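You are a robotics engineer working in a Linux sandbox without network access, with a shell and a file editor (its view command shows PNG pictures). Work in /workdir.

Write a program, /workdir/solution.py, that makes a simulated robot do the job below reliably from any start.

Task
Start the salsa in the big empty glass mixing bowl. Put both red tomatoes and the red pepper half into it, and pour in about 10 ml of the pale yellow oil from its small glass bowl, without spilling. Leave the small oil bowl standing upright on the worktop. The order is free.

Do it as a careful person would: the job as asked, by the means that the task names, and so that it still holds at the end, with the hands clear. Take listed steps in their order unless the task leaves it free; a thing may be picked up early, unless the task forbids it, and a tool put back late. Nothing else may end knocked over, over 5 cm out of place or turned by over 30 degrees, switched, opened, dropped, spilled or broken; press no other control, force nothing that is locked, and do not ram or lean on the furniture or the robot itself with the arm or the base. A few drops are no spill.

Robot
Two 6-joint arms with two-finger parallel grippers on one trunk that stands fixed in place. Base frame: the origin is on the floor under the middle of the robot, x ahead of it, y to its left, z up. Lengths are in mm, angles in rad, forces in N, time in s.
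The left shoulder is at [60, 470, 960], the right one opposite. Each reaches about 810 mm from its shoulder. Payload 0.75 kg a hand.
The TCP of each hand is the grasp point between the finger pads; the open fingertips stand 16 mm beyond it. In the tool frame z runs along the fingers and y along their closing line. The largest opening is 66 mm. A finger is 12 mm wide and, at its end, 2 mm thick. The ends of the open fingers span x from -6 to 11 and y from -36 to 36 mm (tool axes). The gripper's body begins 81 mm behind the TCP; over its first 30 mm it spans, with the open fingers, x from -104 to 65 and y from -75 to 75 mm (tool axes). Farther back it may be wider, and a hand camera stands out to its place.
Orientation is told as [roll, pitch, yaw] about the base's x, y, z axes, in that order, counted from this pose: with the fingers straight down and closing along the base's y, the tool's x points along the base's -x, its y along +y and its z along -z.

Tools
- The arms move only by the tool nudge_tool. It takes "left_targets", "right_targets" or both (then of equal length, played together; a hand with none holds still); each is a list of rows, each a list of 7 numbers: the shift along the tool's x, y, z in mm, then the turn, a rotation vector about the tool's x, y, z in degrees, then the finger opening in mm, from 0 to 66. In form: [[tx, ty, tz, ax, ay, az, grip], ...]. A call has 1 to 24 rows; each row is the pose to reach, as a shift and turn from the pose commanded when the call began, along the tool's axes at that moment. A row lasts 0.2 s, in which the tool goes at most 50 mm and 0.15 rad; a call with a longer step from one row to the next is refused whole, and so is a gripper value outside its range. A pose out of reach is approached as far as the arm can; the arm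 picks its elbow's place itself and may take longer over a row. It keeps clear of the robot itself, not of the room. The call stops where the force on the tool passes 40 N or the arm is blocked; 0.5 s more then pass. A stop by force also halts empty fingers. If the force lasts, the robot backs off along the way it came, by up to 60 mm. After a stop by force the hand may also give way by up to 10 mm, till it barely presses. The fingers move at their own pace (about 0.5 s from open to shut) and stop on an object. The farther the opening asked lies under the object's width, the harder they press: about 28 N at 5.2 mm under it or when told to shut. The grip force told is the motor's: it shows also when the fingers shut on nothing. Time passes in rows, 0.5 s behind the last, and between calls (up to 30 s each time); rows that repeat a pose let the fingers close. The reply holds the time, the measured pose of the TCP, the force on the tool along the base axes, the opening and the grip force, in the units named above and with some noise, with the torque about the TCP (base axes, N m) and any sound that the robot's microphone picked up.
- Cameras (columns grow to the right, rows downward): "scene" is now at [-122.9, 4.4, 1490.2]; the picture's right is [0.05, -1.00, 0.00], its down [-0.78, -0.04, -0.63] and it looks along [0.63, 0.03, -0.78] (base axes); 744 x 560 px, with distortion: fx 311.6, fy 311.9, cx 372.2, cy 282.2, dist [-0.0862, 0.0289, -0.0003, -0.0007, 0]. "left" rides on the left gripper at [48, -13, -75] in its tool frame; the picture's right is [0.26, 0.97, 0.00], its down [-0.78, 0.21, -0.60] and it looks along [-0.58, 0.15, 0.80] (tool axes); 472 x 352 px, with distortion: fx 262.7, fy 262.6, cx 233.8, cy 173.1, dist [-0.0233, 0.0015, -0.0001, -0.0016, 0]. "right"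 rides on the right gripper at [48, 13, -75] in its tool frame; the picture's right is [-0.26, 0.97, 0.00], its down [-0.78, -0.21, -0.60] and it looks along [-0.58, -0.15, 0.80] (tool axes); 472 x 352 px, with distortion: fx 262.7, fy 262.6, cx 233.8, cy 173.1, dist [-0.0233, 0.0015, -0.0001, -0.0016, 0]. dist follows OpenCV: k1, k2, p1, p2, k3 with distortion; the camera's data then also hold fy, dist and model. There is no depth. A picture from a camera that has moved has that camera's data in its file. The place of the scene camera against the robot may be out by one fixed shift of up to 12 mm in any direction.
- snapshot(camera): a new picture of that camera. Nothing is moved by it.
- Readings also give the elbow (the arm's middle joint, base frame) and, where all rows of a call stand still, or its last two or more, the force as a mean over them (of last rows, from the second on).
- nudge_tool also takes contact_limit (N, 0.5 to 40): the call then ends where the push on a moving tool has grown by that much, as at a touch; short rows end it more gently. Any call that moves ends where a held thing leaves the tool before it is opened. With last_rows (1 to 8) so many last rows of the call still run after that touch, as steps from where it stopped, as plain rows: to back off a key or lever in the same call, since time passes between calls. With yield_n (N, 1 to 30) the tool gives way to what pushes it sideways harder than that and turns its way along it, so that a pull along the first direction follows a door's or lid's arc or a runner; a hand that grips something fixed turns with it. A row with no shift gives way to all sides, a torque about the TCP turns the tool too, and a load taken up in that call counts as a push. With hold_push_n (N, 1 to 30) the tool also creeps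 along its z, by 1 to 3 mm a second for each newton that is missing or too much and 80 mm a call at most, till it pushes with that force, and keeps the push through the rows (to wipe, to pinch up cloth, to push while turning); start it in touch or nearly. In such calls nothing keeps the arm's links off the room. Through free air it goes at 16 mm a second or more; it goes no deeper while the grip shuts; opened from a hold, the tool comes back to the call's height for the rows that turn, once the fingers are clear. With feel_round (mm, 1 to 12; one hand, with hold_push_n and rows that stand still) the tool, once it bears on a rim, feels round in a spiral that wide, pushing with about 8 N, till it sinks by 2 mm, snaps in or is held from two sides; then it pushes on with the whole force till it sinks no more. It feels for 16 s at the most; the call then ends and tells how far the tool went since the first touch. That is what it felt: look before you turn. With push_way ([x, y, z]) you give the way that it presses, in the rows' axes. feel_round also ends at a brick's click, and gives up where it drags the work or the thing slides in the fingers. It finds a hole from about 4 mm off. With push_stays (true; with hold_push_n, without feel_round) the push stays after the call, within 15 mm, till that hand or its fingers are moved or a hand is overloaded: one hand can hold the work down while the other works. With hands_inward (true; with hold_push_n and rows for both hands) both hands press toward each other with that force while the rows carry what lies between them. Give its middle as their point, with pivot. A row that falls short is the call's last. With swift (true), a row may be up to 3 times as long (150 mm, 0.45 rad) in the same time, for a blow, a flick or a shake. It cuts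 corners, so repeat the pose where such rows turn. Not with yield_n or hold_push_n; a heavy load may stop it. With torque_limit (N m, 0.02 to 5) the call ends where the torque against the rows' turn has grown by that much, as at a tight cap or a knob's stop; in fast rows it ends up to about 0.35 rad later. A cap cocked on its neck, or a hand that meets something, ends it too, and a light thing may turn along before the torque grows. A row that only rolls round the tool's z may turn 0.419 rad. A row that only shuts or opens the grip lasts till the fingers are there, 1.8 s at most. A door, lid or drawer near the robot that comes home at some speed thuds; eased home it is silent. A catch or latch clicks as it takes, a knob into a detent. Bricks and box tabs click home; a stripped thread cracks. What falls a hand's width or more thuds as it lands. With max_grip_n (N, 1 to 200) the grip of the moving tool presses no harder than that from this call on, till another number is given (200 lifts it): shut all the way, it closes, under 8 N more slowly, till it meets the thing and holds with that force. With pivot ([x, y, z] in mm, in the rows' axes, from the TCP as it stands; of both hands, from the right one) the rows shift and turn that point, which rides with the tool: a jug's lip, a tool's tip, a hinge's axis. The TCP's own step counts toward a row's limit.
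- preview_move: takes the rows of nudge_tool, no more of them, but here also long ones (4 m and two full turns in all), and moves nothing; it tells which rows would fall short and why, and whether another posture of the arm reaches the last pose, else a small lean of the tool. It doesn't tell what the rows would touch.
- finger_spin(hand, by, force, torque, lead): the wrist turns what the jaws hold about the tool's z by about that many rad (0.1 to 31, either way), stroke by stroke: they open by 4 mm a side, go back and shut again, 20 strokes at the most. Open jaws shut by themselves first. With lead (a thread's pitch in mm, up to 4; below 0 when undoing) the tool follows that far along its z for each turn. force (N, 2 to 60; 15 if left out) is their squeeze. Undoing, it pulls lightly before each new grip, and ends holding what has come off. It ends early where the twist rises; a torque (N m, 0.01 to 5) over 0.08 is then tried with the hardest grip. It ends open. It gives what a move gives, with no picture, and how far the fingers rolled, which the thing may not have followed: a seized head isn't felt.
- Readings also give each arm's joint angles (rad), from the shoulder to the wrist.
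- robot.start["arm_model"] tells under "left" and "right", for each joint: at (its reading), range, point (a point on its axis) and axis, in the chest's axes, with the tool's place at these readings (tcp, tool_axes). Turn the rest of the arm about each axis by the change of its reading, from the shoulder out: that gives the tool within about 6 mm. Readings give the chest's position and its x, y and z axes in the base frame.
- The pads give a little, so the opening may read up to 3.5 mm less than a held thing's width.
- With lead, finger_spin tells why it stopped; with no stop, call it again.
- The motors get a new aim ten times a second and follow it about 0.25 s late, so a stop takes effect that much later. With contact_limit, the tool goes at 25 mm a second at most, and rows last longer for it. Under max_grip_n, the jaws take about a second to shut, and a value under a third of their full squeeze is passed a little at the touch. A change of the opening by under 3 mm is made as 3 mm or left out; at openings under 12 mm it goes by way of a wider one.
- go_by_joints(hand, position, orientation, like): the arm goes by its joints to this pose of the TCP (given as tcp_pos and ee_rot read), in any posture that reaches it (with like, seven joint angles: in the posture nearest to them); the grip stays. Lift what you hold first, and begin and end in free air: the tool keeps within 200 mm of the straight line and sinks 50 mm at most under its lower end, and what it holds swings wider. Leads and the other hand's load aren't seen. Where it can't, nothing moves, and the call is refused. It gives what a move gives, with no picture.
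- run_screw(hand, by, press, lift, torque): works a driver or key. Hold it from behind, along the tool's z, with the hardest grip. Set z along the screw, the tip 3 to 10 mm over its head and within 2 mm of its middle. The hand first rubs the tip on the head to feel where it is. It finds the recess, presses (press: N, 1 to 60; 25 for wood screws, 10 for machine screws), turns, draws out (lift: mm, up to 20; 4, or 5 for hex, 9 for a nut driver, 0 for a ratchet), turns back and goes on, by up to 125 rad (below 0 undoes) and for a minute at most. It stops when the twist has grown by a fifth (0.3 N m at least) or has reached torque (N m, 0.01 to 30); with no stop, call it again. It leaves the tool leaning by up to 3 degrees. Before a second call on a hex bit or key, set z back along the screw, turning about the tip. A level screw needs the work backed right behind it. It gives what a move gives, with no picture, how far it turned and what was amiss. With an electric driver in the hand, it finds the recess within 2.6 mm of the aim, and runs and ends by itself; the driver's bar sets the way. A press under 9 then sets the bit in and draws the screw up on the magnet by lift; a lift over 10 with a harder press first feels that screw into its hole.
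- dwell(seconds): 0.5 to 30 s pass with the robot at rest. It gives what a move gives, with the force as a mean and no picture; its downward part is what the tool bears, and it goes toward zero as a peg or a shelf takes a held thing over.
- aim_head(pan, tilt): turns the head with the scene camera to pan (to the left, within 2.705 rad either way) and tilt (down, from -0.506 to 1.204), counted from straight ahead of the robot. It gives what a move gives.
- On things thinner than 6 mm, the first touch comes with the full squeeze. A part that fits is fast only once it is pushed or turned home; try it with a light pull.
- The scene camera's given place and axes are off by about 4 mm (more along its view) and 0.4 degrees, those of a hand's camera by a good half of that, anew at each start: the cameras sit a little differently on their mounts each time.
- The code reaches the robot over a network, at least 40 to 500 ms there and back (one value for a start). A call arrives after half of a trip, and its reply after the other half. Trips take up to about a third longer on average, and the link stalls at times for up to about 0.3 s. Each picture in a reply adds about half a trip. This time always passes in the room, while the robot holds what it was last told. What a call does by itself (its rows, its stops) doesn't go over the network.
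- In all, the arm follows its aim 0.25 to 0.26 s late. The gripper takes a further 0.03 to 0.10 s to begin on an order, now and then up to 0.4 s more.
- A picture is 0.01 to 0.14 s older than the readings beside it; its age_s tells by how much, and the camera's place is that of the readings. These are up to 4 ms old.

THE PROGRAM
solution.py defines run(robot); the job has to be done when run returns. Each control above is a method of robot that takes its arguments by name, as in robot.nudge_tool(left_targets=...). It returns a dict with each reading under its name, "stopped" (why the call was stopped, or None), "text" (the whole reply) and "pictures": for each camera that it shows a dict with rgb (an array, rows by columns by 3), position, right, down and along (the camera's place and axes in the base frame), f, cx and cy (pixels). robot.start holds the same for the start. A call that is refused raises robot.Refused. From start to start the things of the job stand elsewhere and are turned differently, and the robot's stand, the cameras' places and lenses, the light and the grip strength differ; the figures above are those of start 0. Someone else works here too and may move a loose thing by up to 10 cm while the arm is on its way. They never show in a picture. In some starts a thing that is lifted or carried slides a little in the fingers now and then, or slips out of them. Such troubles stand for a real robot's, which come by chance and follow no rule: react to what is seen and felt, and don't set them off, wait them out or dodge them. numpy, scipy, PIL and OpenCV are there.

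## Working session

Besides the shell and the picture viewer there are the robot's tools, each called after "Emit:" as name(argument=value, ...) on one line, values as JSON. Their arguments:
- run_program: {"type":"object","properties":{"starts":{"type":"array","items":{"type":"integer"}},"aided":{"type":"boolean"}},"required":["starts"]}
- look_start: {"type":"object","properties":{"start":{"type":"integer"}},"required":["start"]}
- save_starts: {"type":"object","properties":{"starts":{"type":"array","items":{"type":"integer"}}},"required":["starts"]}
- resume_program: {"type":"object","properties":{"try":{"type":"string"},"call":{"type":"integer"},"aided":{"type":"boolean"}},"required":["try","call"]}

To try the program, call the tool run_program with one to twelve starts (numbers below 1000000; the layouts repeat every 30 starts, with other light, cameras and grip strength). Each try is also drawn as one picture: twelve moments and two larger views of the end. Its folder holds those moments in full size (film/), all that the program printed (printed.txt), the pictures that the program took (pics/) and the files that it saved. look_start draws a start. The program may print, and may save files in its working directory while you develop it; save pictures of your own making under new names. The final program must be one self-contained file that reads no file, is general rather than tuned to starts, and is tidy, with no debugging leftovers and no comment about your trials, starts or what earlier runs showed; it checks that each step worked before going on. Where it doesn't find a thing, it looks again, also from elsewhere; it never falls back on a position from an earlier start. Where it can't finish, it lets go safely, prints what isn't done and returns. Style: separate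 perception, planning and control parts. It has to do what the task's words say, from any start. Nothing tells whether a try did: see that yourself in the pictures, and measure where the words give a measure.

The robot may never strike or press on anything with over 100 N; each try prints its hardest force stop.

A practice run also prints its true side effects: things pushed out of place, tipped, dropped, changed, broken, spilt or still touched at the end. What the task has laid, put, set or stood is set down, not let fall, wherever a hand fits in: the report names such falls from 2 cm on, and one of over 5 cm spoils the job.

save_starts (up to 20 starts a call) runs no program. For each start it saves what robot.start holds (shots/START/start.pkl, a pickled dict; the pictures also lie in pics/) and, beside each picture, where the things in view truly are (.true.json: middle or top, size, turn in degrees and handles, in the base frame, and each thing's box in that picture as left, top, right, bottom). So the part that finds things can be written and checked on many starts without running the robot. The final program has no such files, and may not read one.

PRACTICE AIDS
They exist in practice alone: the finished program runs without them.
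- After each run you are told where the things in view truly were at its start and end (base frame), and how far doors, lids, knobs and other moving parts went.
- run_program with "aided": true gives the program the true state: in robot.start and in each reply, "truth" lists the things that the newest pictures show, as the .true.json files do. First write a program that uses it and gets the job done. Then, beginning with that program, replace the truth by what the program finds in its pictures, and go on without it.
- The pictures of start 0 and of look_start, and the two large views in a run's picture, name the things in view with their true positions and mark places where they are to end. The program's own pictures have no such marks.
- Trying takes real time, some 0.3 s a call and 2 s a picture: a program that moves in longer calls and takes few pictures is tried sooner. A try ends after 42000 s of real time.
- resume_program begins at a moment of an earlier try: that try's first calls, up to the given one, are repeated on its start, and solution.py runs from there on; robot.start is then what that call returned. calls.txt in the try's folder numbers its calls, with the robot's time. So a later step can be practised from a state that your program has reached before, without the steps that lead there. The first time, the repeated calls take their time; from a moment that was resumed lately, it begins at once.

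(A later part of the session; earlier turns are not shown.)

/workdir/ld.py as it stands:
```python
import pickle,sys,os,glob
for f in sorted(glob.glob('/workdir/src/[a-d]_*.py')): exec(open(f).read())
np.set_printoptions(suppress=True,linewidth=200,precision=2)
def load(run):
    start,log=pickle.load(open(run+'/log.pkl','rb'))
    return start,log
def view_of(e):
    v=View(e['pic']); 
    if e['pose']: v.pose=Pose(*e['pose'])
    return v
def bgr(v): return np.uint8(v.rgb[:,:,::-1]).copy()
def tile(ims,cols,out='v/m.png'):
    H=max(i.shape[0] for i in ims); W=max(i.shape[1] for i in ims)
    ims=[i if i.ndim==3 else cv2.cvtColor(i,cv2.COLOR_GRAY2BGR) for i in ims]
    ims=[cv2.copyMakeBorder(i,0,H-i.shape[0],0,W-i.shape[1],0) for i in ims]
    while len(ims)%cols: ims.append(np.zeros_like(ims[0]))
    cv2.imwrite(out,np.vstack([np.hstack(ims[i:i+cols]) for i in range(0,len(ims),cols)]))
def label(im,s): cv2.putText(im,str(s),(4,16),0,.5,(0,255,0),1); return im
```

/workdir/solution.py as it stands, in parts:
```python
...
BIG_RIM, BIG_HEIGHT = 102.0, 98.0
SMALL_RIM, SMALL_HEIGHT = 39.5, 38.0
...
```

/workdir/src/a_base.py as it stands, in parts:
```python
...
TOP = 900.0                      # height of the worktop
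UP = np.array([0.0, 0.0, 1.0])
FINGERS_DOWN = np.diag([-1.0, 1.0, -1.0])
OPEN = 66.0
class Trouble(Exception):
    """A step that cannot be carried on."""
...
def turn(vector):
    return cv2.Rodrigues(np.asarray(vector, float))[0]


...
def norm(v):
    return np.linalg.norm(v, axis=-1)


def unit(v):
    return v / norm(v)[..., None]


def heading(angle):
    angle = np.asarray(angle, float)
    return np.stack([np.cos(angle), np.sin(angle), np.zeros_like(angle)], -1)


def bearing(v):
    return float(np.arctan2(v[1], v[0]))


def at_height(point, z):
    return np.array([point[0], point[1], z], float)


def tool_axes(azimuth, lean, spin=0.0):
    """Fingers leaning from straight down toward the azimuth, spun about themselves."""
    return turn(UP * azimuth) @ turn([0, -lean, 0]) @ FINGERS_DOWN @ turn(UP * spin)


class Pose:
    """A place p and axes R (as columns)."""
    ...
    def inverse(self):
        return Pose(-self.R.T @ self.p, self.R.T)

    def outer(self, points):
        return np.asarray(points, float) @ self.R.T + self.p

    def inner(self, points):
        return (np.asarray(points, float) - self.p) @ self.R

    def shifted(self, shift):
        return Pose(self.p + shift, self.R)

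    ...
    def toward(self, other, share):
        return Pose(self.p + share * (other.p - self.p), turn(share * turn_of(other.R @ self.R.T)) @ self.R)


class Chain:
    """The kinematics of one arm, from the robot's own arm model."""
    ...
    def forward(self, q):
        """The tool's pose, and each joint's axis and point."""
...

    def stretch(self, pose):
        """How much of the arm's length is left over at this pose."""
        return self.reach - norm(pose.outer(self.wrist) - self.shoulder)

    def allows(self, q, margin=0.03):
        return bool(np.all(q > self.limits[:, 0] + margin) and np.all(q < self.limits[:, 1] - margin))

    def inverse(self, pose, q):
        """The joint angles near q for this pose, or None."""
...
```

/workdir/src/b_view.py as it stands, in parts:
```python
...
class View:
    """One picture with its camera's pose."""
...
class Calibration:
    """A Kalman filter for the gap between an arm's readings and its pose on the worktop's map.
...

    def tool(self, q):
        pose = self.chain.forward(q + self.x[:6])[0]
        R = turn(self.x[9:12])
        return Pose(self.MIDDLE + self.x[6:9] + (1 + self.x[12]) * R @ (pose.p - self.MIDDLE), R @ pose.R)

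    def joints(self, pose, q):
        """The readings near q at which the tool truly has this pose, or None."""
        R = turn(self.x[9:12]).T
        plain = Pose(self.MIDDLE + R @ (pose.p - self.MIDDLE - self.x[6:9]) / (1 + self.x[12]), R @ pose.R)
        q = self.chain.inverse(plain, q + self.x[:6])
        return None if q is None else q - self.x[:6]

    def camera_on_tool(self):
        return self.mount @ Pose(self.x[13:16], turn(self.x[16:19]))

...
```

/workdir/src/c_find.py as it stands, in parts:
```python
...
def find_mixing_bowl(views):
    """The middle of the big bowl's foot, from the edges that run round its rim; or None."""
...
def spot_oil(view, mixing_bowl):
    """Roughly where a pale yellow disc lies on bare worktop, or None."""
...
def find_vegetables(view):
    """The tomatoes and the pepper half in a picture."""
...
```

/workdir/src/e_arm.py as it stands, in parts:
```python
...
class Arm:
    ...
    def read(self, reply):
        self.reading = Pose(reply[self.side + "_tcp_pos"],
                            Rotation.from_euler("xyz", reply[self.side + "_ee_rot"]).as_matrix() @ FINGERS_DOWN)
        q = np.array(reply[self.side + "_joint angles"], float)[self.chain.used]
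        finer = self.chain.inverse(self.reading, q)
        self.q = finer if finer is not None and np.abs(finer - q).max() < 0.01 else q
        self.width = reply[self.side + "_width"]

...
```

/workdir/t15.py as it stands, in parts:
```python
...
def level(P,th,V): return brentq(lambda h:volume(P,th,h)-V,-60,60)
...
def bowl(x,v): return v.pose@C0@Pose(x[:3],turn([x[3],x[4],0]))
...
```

```bash
cd /workdir; python3 - <<'E'
s=open('src/a_base.py').read()
a=s.index('    def stretch'); b=s.index('    def allows')
s=s[:a]+s[b:]
s=s.rstrip()+'''

    def posture(self, pose):
        """The joint angles for this pose with the elbow up and the wrist bent down, or None."""
        q = np.array([bearing(pose.outer(self.wrist) - self.shoulder) * np.sign(self.axes[0, 2]), 0.3, 1.3, 0, 1.3, 0])
        now, axes, _ = self.forward(q)
        q[5] = np.arctan2(axes[5] @ np.cross(now.R[:, 0], pose.R[:, 0]), now.R[:, 0] @ pose.R[:, 0])
        q = self.inverse(pose, q)
        return None if q is None else (q + np.pi) % (2 * np.pi) - np.pi
'''
open('src/a_base.py','w').write(s)
s=open('src/b_view.py').read()
s=s.replace('''    def tool(self, q):
        pose = self.chain.forward(q + self.x[:6])[0]
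        R = turn(self.x[9:12])
        return Pose(self.MIDDLE + self.x[6:9] + (1 + self.x[12]) * R @ (pose.p - self.MIDDLE), R @ pose.R)

    def joints(self, pose, q):
        """The readings near q at which the tool truly has this pose, or None."""
''','''    def on_map(self, pose):
        R = turn(self.x[9:12])
        return Pose(self.MIDDLE + self.x[6:9] + (1 + self.x[12]) * R @ (pose.p - self.MIDDLE), R @ pose.R)

    def tool(self, q):
        return self.on_map(self.chain.forward(q + self.x[:6])[0])

    def shoulder(self):
        return self.on_map(Pose(self.chain.shoulder, np.eye(3))).p

    def reach(self):
        return self.chain.reach * (1 + self.x[12])

    def joints(self, pose, q=None):
        """The readings (near q, if given) at which the tool truly has this pose, or None."""
''').replace('''        q = self.chain.inverse(plain, q + self.x[:6])
''','''        q = self.chain.posture(plain) if q is None else self.chain.inverse(plain, q + self.x[:6])
''')
open('src/b_view.py','w').write(s)
E
cat > src/d_plan.py <<'E'


# ---------------------------------------------------------------- planning: shapes and obstacles

SAFE = TOP + BIG_HEIGHT + 20     # things travel above this height
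PAD = np.array([3.3, 0.0, 0.0])  # the middle between the finger pads, on the tool


def along(corners, spacing):
    """Points on the lines from corner to corner."""
    corners = np.array(corners, float)
    return np.vstack([np.linspace(a, b, int(norm(b - a) / spacing) + 2) for a, b in zip(corners, corners[1:])])


def rings(levels, count=16):
    return np.vstack([radius * heading(np.arange(count) * 2 * np.pi / count) + height * UP for radius, height in levels])


def hand_shape(opening, mirror):
    """Points on the hand's outline, in the tool's frame."""
    finger = [(16, -1, 9, 36), (0, -7, 11, 41), (-20, -14, 17, 49), (-40, -21, 25, 59), (-55, -27, 29, 62), (-72, -23, 21, 60)]
    parts = [along([(level[edge], side * (level[3] - (OPEN - opening) / 2), level[0]) for level in finger], 10)
             for edge in (1, 2) for side in (-1, 1)]
    boxes = [(-23, 23, -76, 76, (-72, -99)), (-30, 30, -30, 30, (-72,)), (38, 62, 2, 22, (-72, -92)),
             (-112, -60, -23, 23, (-96, -136)), (-42, 25, -25, 25, (-99, -135)), (-28, 28, -28, 28, (-165, -200))]
    for x0, x1, y0, y1, levels in boxes:
        parts += [along([(x0, y0, z), (x1, y0, z), (x1, y1, z), (x0, y1, z), (x0, y0, z)], 16) for z in levels]
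    return np.unique(np.vstack(parts), axis=0) * [1, mirror, 1]


def vegetable_shape(thing):
    """Points on a vegetable as it lies."""
    if thing.kind == "tomato":
        return thing.centre + 24.5 * rings([(np.cos(a), 0.92 * np.sin(a)) for a in np.linspace(-1.5, 1.5, 7)], 10)
    outline = thing.outline[::max(1, len(thing.outline) // 16)] - thing.centre
    return thing.centre + np.vstack([outline * share - UP * depth for share, depth in ((1, 0), (0.9, 13), (0.6, 24), (0.25, 28))])


SMALL_BOWL_SHAPE = rings([(25, 0), (33, 12), (38, 26), (41, 29), (41, 38)])


class Room:
    """What a hand has to keep clear of: the mixing bowl's wall, and lumps given as (middle, radius, top)."""

    WALL = np.array([(0, 3), (48, 3), (60, 11), (73, 26), (83, 41), (90, 56), (95, 72), (97, 80), (100, 84), (100, 96)])
    GAPS = cv2.distanceTransform(cv2.polylines(np.ones((300, 300), np.uint8), [WALL.astype(np.int32)], False, 0),
                                 cv2.DIST_L2, 5) - 3

    def __init__(self, bowl, lumps=()):
        self.bowl = bowl
        self.lumps = np.array([(*centre[:2], radius, top) for centre, radius, top in lumps]).reshape(-1, 4)

    def without(self, point):
        return Room(self.bowl, [(lump, lump[2], lump[3]) for lump in self.lumps if norm(lump[:2] - point[:2]) > 25])

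    def clearance(self, points):
        """The least gap between these points and any obstacle; below 0 where they meet one."""
        points = points[points[:, 2] < SAFE]
        if len(points) == 0:
            return 20.0
        radius = np.hypot(points[:, 0] - self.bowl[0], points[:, 1] - self.bowl[1])
        gap = self.GAPS[np.clip(points[:, 2] - TOP + 0.5, 0, 299).astype(int), np.minimum(radius + 0.5, 299).astype(int)].min()
        if len(self.lumps):
            aside = norm(points[:, None, :2] - self.lumps[:, :2]) - self.lumps[:, 2]
            gap = min(gap, np.maximum(aside, points[:, None, 2] - self.lumps[:, 3]).min())
        return float(gap)

    def cost(self, way, shape, wanted=10.0):
        """What it costs to move the shape along the way: nothing with the wanted gap, everything with none."""
        gap = self.clearance(way[-1].outer(shape))
        if gap > 0:
            for pose in subdivide(way, 15, 0.15):
                gap = min(gap, self.clearance(pose.outer(shape)))
        return np.inf if gap <= 0 else (max(0.0, wanted - gap) / 4) ** 2


def subdivide(way, step, swing):
    poses = [way[0]]
    for a, b in zip(way, way[1:]):
        distance, angle = a.gap(b)
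        count = int(max(distance / step, angle / swing)) + 1
        poses += [a.toward(b, (k + 1) / count) for k in range(count)]
    return poses


# ---------------------------------------------------------------- planning: ways of one hand

def cheapest(costs, complete, tries=20000):
    """The best plan, or None. complete(index, spare) gives a candidate's extra cost and plan, or None."""
    best, best_cost = None, np.inf
    for flat in np.argsort(costs, axis=None)[:tries]:
        index = np.unravel_index(flat, costs.shape)
        if costs[index] >= best_cost - 0.1:
            break
        result = complete(*index, best_cost - costs[index])
        if result:
            best_cost, best = costs[index] + result[0], result[1]
    return best


class Grasp:
    """How to take a thing: the way in, the way out, the opening, and the thing's shape on the tool."""

    def __init__(self, way_in, way_out, opening, shape):
        self.way_in, self.way_out, self.opening, self.shape = way_in, way_out, opening, shape
        self.pose = way_in[-1]


class Planner:
    """Searches for poses and ways that one arm can reach and that keep clear of the room."""

    LEANS = (0.15, 0.3, 0.42, 0.54, 0.66, 0.78, 0.9, 1.0)

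    def __init__(self, calibration, mirror):
        self.calibration, self.chain, self.mirror = calibration, calibration.chain, mirror
        turns = [(0.0, 0.0)] + [(side, lean) for lean in self.LEANS for side in np.arange(-6, 6) * np.pi / 6]
        self.axes = np.array([tool_axes(side, lean, side - twist) for side, lean in turns for twist in np.arange(-7, 8) * 0.39])

    def azimuth(self, point):
        return bearing(point - self.calibration.shoulder())

    def axes_at(self, point):
        return turn(UP * self.azimuth(point)) @ self.axes

    def strain(self, places, axes):
        """How awkward tool poses are: leaning, twisted or near the end of the arm's reach. Infinite beyond it."""
        arm = places + axes @ self.chain.wrist - self.calibration.shoulder()
        spare = self.calibration.reach() - norm(arm)
        side = np.cross(UP, unit(arm * [1, 1, 0]))
        lean = np.arccos(np.clip(-axes[..., 2, 2], -1, 1))
        twist = np.arctan2(np.sum(axes[..., 0] * side, -1), np.sum(axes[..., 1] * side, -1))
        cost = (lean / 0.6) ** 2 + (np.sum(axes[..., 2] * side, -1) / 0.6) ** 2 + (twist / 1.8) ** 2
        return np.where(spare > 6, cost + (np.maximum(25 - spare, 0) / 20) ** 2, np.inf)

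    def within_reach(self, pose):
        """The pose, drawn level toward the shoulder as far as the arm's length demands."""
        arm = pose.outer(self.chain.wrist) - self.calibration.shoulder()
        allowed = np.sqrt(max((self.calibration.reach() - 10) ** 2 - arm[2] ** 2, 0))
        return pose.shifted(-unit(at_height(arm, 0)) * max(0.0, norm(arm[:2]) - allowed))

    def raised(self, pose, shape):
        return self.within_reach(pose.shifted(UP * max(0.0, SAFE - pose.outer(shape)[:, 2].min())))

    def can_follow(self, way):
        q = None
        for pose in subdivide(way, 60, 0.4):
            q = self.calibration.joints(pose, q)
            if q is None or not self.chain.allows(q, 0.07) or q[4] < 0.25:
                return False
        return True

    def crossing(self, q, goal, shape):
        """Poses from these readings to the goal's posture, on a way by the joints that stays high."""
        end = self.calibration.joints(goal)
        if end is None:
            raise Trouble("a pose is out of reach")
        shares = np.linspace(0, 1, int(np.abs(end - q).max() / 0.15) + 3)
        for arch in np.arange(0, 0.5, 0.05):
            way = [self.calibration.tool(q + t * (end - q) - np.eye(6)[1] * arch * np.sin(np.pi * t)) for t in shares]
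            lowest = [pose.outer(shape)[:, 2].min() for pose in way]
            if min(lowest) > min(lowest[0], lowest[-1], SAFE) - 3:
                break
        return way[1:-1] + [goal]

    def viewpoint(self, room, target, steepness):
        """A high pose from which the camera sees the target between the open fingers."""
        camera, hand, axes = self.calibration.camera_on_tool(), hand_shape(OPEN, self.mirror), self.axes_at(target)
        sights = axes @ camera.R @ unit(np.array([0, -0.33, 1]))
        drop = ((camera.p - hand) @ axes[:, 2].T).max(0)
        distances = np.maximum(205, (SAFE + drop - target[2]) / np.maximum(-sights[:, 2], 0.1))
        places = target - sights * distances[:, None] - axes @ camera.p
        costs = self.strain(places, axes) + steepness * np.arccos(np.clip(-sights[:, 2], -1, 1)) ** 2

        def complete(i, spare):
            line = target - sights[i] * np.arange(30, 150, 8)[:, None]
            extra = np.clip(25 - Room(room.bowl).clearance(line), 0, 25) / 10
            pose = Pose(places[i], axes[i])
            return (extra, pose) if extra < spare and self.can_follow([pose]) else None

        return cheapest(costs, complete)

    def complete_grasp(self, room, pose, opening, back, body, spare):
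        """The extra cost and the Grasp that end at this pose, or None. The body is the thing's shape as it lies."""
        hand = hand_shape(opening, self.mirror) if opening != OPEN else self.open_hand
        if pose.outer(hand)[:, 2].min() < TOP + 3 or room.clearance(pose.outer(hand)) <= 0:
            return None
        near = pose.shifted(-back * pose.R[:, 2])
        way_in = [self.raised(near, hand), near, pose]
        cost = room.cost(way_in, hand)
        if cost >= spare:
            return None
        # What stands under the mixing bowl's rim is first drawn out from under it.
        overhang = max(0.0, BIG_RIM + 12 - norm((body - room.bowl)[:, :2]).min())
        free = pose.shifted(12 * UP + overhang * unit(at_height(body.mean(0) - room.bowl, 0)))
        shape = pose.inner(body)
        loaded = np.vstack([hand, shape])
        way_out = [pose, free, self.raised(free, loaded)]
        cost += room.cost(way_out[1:], loaded, 6)
        if cost >= spare or not self.can_follow(way_in + way_out[1:]):
            return None
        return cost, Grasp(way_in, way_out, opening, shape)

    def grasp_vegetable(self, room, thing):
        if thing.kind == "tomato":
            axes = self.axes_at(thing.centre)
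            middles, costs = thing.centre + 2 * UP, (axes[:, 2, 1] / 0.35) ** 2
        else:
            options = [(middle, tool_axes(angle + flip - np.pi / 2, lean), cost)
                       for middle, angle, cost in spans(thing) for flip in (0, np.pi) for lean in np.arange(-0.9, 0.91, 0.15)]
            if not options:
                return None
            middles, axes, costs = map(np.array, zip(*options))
        places, body = middles - axes @ PAD, vegetable_shape(thing)
        return cheapest(costs + self.strain(places, axes),
                        lambda i, spare: self.complete_grasp(room, Pose(places[i], axes[i]), OPEN, 52, body, spare))

    def release(self, room, shape, opening):
        """A way that takes the held shape down to the mixing bowl's bottom."""
        axes, loaded = self.axes_at(room.bowl), np.vstack([hand_shape(opening, self.mirror), shape])
        outward = turn(UP * self.azimuth(room.bowl))
        spots = np.vstack([rings([(radius, height)], max(1, radius // 3)) for radius in (0, 18, 32, 45, 58)
                           for height in (7, 12, 18, 26, 36)]) @ outward.T
        # Each candidate has the thing's middle over a spot, and its lowest point that high over the bottom.
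        middle = axes @ shape.mean(0)
        middle[:, 2] = (shape @ axes[:, 2].T).min(0)
        places = (room.bowl + 6 * UP + spots)[:, None] - middle
        near_side = norm(spots[:, :2] + 25 * outward[:2, 0])
        costs = ((spots[:, 2] / 11) ** 2 + (near_side / 50) ** 2)[:, None] + 0.6 * self.strain(places, axes)
        for k, spot in enumerate(spots):
            if room.clearance(room.bowl + spot + rings([(8, 7), (17, 14), (23, 28)], 8)) < 1:
                costs[k] = np.inf

        def complete(k, i, spare):
            pose = Pose(places[k, i], axes[i])
            if room.clearance(pose.outer(loaded)) <= 0:
                return None
            way = [self.raised(pose, loaded), self.within_reach(pose.shifted(-35 * pose.R[:, 2])), pose]
            cost = room.cost(way, loaded, 8)
            return (cost, way) if cost < spare and self.can_follow(way) else None

        return cheapest(costs, complete)

    def pinch(self, room, foot, tilt):
        """A Grasp of the small bowl by its wall, from which it can be poured into the mixing bowl."""
        options = []
        for side in self.azimuth(foot) + np.arange(24) * np.pi / 12:
            outward = heading(side)
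            fingers, closing = -np.cos(0.3) * UP - np.sin(0.3) * outward, np.cos(0.3) * outward - np.sin(0.3) * UP
            square = np.column_stack([np.cross(self.mirror * closing, fingers), self.mirror * closing, fingers])
            pad = foot + SMALL_HEIGHT * UP + 40.3 * outward + 8 * fingers
            for slant in (0, 0.25, -0.25, 0.5, -0.5, 0.75, -0.75):
                axes = turn(closing * slant) @ square
                options.append((pad - axes @ (PAD + [0, 0, 8]), axes, (slant / 0.25) ** 2))
        places, axes, costs = map(np.array, zip(*options))

        def complete(i, spare):
            result = self.complete_grasp(room, Pose(places[i], axes[i]), 22, 40, foot + SMALL_BOWL_SHAPE, spare)
            if result:
                grasp = result[1]
                if self.pour(room, grasp.way_out[-1], grasp.pose.inverse() @ Pose(foot, np.eye(3)), tilt):
                    return result
            return None

        return cheapest(costs + self.strain(places, axes), complete)

    def pour(self, room, start, held, tilt):
        """A Pour for the small bowl that sits on the tool as held, carried upright from the start pose."""
        loaded = np.vstack([hand_shape(4, self.mirror), held.outer(SMALL_BOWL_SHAPE)])
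        pinched, outward = bearing(held.inner(PAD)), turn(UP * self.azimuth(room.bowl))
        sides = [(side, ((abs(side) - 1.9) / 0.5) ** 2 + 1.5 * (side < 0)) for side in (1.55, 1.9, 2.3, 2.7, -1.55, -1.9, -2.3)]
        spots = np.vstack([rings([(radius, height)], max(1, radius // 5)) for radius in (0, 25, 42)
                           for height in (108, 122, 138)]) @ outward.T
        pours, costs = [], []
        for side, cost in sides:
            spout = held @ Pose(np.zeros(3), turn(UP * (pinched + self.mirror * side)))
            for swing in np.arange(-12, 13) * 0.2:
                pours.append(Pour(spout, bearing(start.R @ spout.R[:, 0]) + swing, room.bowl))
                costs.append(cost + (swing / 2) ** 2)
        strain = 0
        for angle in (0.3, tilt + 0.12):
            poses = [pour.pose(angle) for pour in pours]
            strain += 0.5 * self.strain(spots[:, None] + [pose.p for pose in poses], np.array([pose.R for pose in poses]))
        costs = strain + costs + ((norm(spots[:, :2]) / 35) ** 2 + ((spots[:, 2] - 108) / 20) ** 2)[:, None]

        def complete(k, i, spare):
            pour = Pour(pours[i].spout, pours[i].direction, room.bowl + spots[k])
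            if room.clearance(pour.pose(tilt).outer(loaded)) <= 0:
                return None
            pour.way_in = [self.raised(pour.pose(0), loaded), self.within_reach(pour.pose(0.15).shifted(20 * UP)), pour.pose(0.3)]
            way = pour.way_in + pour.tilting(0.3, tilt + 0.12)
            cost = room.cost(way, loaded, 12)
            return (cost, pour) if cost < spare and self.can_follow([start] + way) else None

        return cheapest(costs, complete, 3000)


class Pour:
    """Tool poses that tilt the small bowl about its lip. The spout is the bowl's pose on the tool, x toward the lip."""

    def __init__(self, spout, direction, lip):
        self.spout, self.direction, self.lip, self.way_in = spout, direction, lip, []

    def pose(self, tilt):
        axes = turn(UP * self.direction) @ turn([0, tilt, 0])
        return Pose(self.lip - axes @ [SMALL_RIM, 0, SMALL_HEIGHT], axes) @ self.spout.inverse()

    def tilting(self, start, end):
        return [self.pose(tilt) for tilt in np.linspace(start, end, int(abs(end - start) / 0.12) + 2)[1:]]


def pouring_tilt(volume):
    """The tilt at which the small bowl keeps just this much oil."""
    return np.radians(np.interp(volume, [2, 6.5, 10, 14.6, 20.5, 28, 38, 50], [65, 55, 50, 45, 40, 35, 30, 25]))


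def spans(thing):
    """Where the fingers can close across an outline: the middle, the closing line's bearing, and a cost."""
    outline = along(np.vstack([thing.outline, thing.outline[:1]]), 1.0) - thing.centre
    for angle in np.arange(0, np.pi, 0.13):
        closing, aside = heading(angle), heading(angle + np.pi / 2)
        depth, offset = outline @ closing, outline @ aside
        for shift in np.arange(-12, 13, 3):
            strips = [depth[np.abs(offset - shift - nudge) < 8] for nudge in (-3, 0, 3)]
            if min(map(len, strips)) == 0:
                continue
            ends = np.array([(strip.min(), strip.max()) for strip in strips])
            width, slopes = ends[1, 1] - ends[1, 0], (ends[2] - ends[0]) / 6
            if 30 < width < OPEN - 4:
                cost = (max(width - 52, 0) / 4) ** 2 + np.sum((slopes / 0.25) ** 2) + (shift / 9) ** 2
                yield thing.centre + closing * ends[1].mean() + aside * shift - 3 * UP, angle, cost
E
sed -i 's/        hand = hand_shape(opening, self.mirror) if opening != OPEN else self.open_hand/        hand = hand_shape(opening, self.mirror)/; s/^def hand_shape/@lru_cache(None)\ndef hand_shape/' src/d_plan.py
sed -i '1s/^/from functools import lru_cache\n\n/' src/a_base.py
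cat > t20.py <<'E'
from t17 import *
import time
def desc(p,P): 
    q=P.calibration.joints(p); return 'lean %.2f j %s'%(np.arccos(-p.R[2,2]),q[3:].round(1))
for s in map(int,sys.argv[1:]):
    st=pickle.load(open(f'shots/{s}/start.pkl','rb')); v=View(st['pictures']['scene']); PL={}
    for h,m in (('right',1),('left',-1)):
        t=Pose(st[h+'_tcp_pos'],Rotation.from_euler('xyz',st[h+'_ee_rot']).as_matrix()@FINGERS_DOWN)
        PL[h]=Planner(Calibration(Chain(st['arm_model'][h],Pose([0,0,960],np.eye(3))),t.inverse()@View(st['pictures'][h]).pose),m)
    big=find_mixing_bowl([v]); F=find_vegetables(v); oil=at_height(spot_oil(v,big),TOP)
    lumps=[(oil,42,938)]+[(f.centre,25 if f.kind=='tomato' else 36,946 if f.kind=='tomato' else 931) for f in F]
    room=Room(big,lumps); print('== start',s)
    P=PL['right']; t0=time.time(); vp=P.viewpoint(room,oil+15*UP,12); c=(vp@P.calibration.camera_on_tool()).p-oil
    g=P.pinch(room.without(oil),oil,.75); po=g and P.pour(room.without(oil),g.way_out[-1],g.pose.inverse()@Pose(oil,np.eye(3)),.75)
    print(' oil view',desc(vp,P),'ang %.2f'%np.arctan2(norm(c[:2]),c[2]),'| pinch',g and desc(g.pose,P),'| pour',po and (desc(po.pose(.75),P),(po.lip-big).round(),round(bearing(po.spout.inner(PAD)),2)),'%.1fs'%(time.time()-t0))
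    for f in sorted(F,key=lambda f:f.kind):
        P=PL['left' if f.kind=='tomato' else 'right']; t0=time.time(); room=room.without(f.centre)
        g=P.grasp_vegetable(room,f); r=g and P.release(room,g.shape,62)
        if r:
            pts=r[-1].outer(g.shape); c=pts.mean(0); room=Room(big,[(l,l[2],l[3]) for l in room.lumps]+[(big+(c-big)*.8,25 if f.kind=='tomato' else 35,952 if f.kind=='tomato' else 940)])
        print(' ',f.kind[:3],g and desc(g.pose,P),'| rel',r and (desc(r[-1],P),(c-big)[:2].round(),'fall %.0f'%(pts[:,2].min()-906)),'%.1fs'%(time.time()-t0))
E
python3 t20.py 0 3 7 8 20 22 26 | sed 's/array//g'
```

```text
== start 0
 oil view lean 0.15 j [0.  1.9 0. ] ang 0.17 | pinch lean 0.30 j [-0.3  1.3  0. ] | pour ('lean 0.70 j [ 0.3  0.9 -0.5]', ([  0.,   0., 108.]), -1.9) 0.1s
  pep lean 0.00 j [0.  1.2 0.6] | rel ('lean 0.15 j [-0.   1.4  0. ]', ([-10., -15.]), 'fall 7') 0.3s
  tom lean 0.00 j [ 0.   1.3 -0. ] | rel ('lean 0.15 j [-0.1  1.4 -0.8]', ([18., 41.]), 'fall 18') 0.8s
  tom lean 0.00 j [ 0.   1.4 -0. ] | rel ('lean 0.15 j [ 0.1  1.7 -0. ]', ([-42.,  40.]), 'fall 26') 0.8s
== start 3
 oil view lean 0.42 j [0.2 1.4 1.8] ang 0.16 | pinch lean 0.30 j [-0.2  1.4 -0.6] | pour ('lean 0.80 j [ 0.7  1.1 -1.4]', ([ -6., -24., 108.]), -1.55) 0.1s
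  pep lean 0.00 j [0.  1.4 1.1] | rel ('lean 0.54 j [-0.   1.1  0. ]', ([14., 12.]), 'fall 12') 0.8s
  tom lean 0.42 j [ 0.   1.1 -0. ] | rel ('lean 0.54 j [ 0.3  1.2 -1.2]', ([-56.,  17.]), 'fall 26') 0.5s
  tom lean 0.66 j [ 0.   0.8 -0. ] | rel None 0.3s
== start 7
 oil view lean 0.30 j [-0.   1.9 -0.4] ang 0.04 | pinch lean 0.30 j [-0.3  1.2  0.1] | pour ('lean 0.70 j [ 0.6  1.2 -1. ]', ([-21., -36., 108.]), -1.9) 0.1s
  pep lean 0.00 j [0.  1.4 0.4] | rel ('lean 0.54 j [ 0.   1.1 -0. ]', ([16., 28.]), 'fall 7') 0.7s
  tom lean 0.00 j [-0.   1.3 -0. ] | rel ('lean 0.15 j [0.1 1.5 1.2]', ([-44.,  -9.]), 'fall 12') 0.4s
  tom lean 0.00 j [-0.   1.2 -0. ] | rel ('lean 0.15 j [ 0.1  1.3 -0.4]', ([ 14., -43.]), 'fall 12') 0.2s
== start 8
 oil view lean 0.30 j [-0.   1.9 -0.4] ang 0.04 | pinch lean 0.30 j [-0.3  1.2  0.1] | pour ('lean 0.70 j [ 0.5  1.  -0.8]', ([  1., -25., 108.]), -1.9) 0.1s
  pep lean 0.00 j [0.  1.3 1.5] | rel ('lean 0.30 j [ 0.   1.4 -0.4]', ([  8., -16.]), 'fall 7') 0.2s
  tom lean 0.00 j [-0.   1.2 -0.4] | rel ('lean 0.15 j [ 0.1  1.6 -0.4]', ([-21.,  40.]), 'fall 7') 0.6s
  tom lean 0.00 j [ 0.   1.2 -0. ] | rel ('lean 0.15 j [0.1 1.6 0.8]', ([-58.,   2.]), 'fall 26') 0.9s
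== start 20
 oil view lean 0.30 j [0.3 1.7 1.1] ang 0.19 | pinch lean 0.30 j [-0.3  1.5 -0.1] | pour ('lean 0.70 j [ 0.4  1.  -0.7]', ([ -5., -24., 108.]), -1.9) 0.1s
  pep lean 0.00 j [0.  1.3 0.2] | rel ('lean 0.30 j [-0.2  1.4  0. ]', ([  4., -18.]), 'fall 7') 0.3s
  tom lean 0.00 j [-0.   1.4 -0. ] | rel ('lean 0.66 j [0.  1.  0.4]', ([-0., -0.]), 'fall 36') 1.2s
  tom lean 0.00 j [-0.   1.6 -0. ] | rel ('lean 1.00 j [-0.   0.6 -0. ]', ([ 38., -44.]), 'fall 36') 0.9s
== start 22
 oil view lean 0.15 j [0.2 1.8 0.7] ang 0.19 | pinch lean 0.30 j [-0.2  1.  -0.8] | pour ('lean 0.70 j [ 0.   0.7 -0. ]', ([  0.,   0., 108.]), -1.9) 0.1s
  pep lean 0.00 j [0.  1.1 0.7] | rel ('lean 0.00 j [-0.   1.4 -0. ]', ([-14., -12.]), 'fall 7') 0.2s
  tom lean 0.00 j [-0.   1.3 -0. ] | rel None 0.7s
  tom lean 0.15 j [-0.   1.4 -0. ] | rel None 0.6s
== start 26
 oil view lean 0.30 j [0.2 1.5 1.9] ang 0.12 | pinch lean 0.30 j [-0.2  1.3 -0.6] | pour ('lean 0.70 j [ 0.5  1.  -0.9]', ([-24.,  -5., 108.]), -1.9) 0.1s
  pep lean 0.00 j [0.  1.2 1.2] | rel ('lean 0.30 j [-0.2  1.4  0. ]', ([  6., -17.]), 'fall 7') 0.3s
  tom lean 0.00 j [-0.   1.2 -0. ] | rel ('lean 0.30 j [-0.3  1.6  0. ]', ([-4., 45.]), 'fall 18') 0.8s
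  tom lean 0.00 j [-0.   1.5 -0. ] | rel ('lean 0.15 j [-0.1  1.6 -1.1]', ([-54.,  20.]), 'fall 26') 0.6s
```

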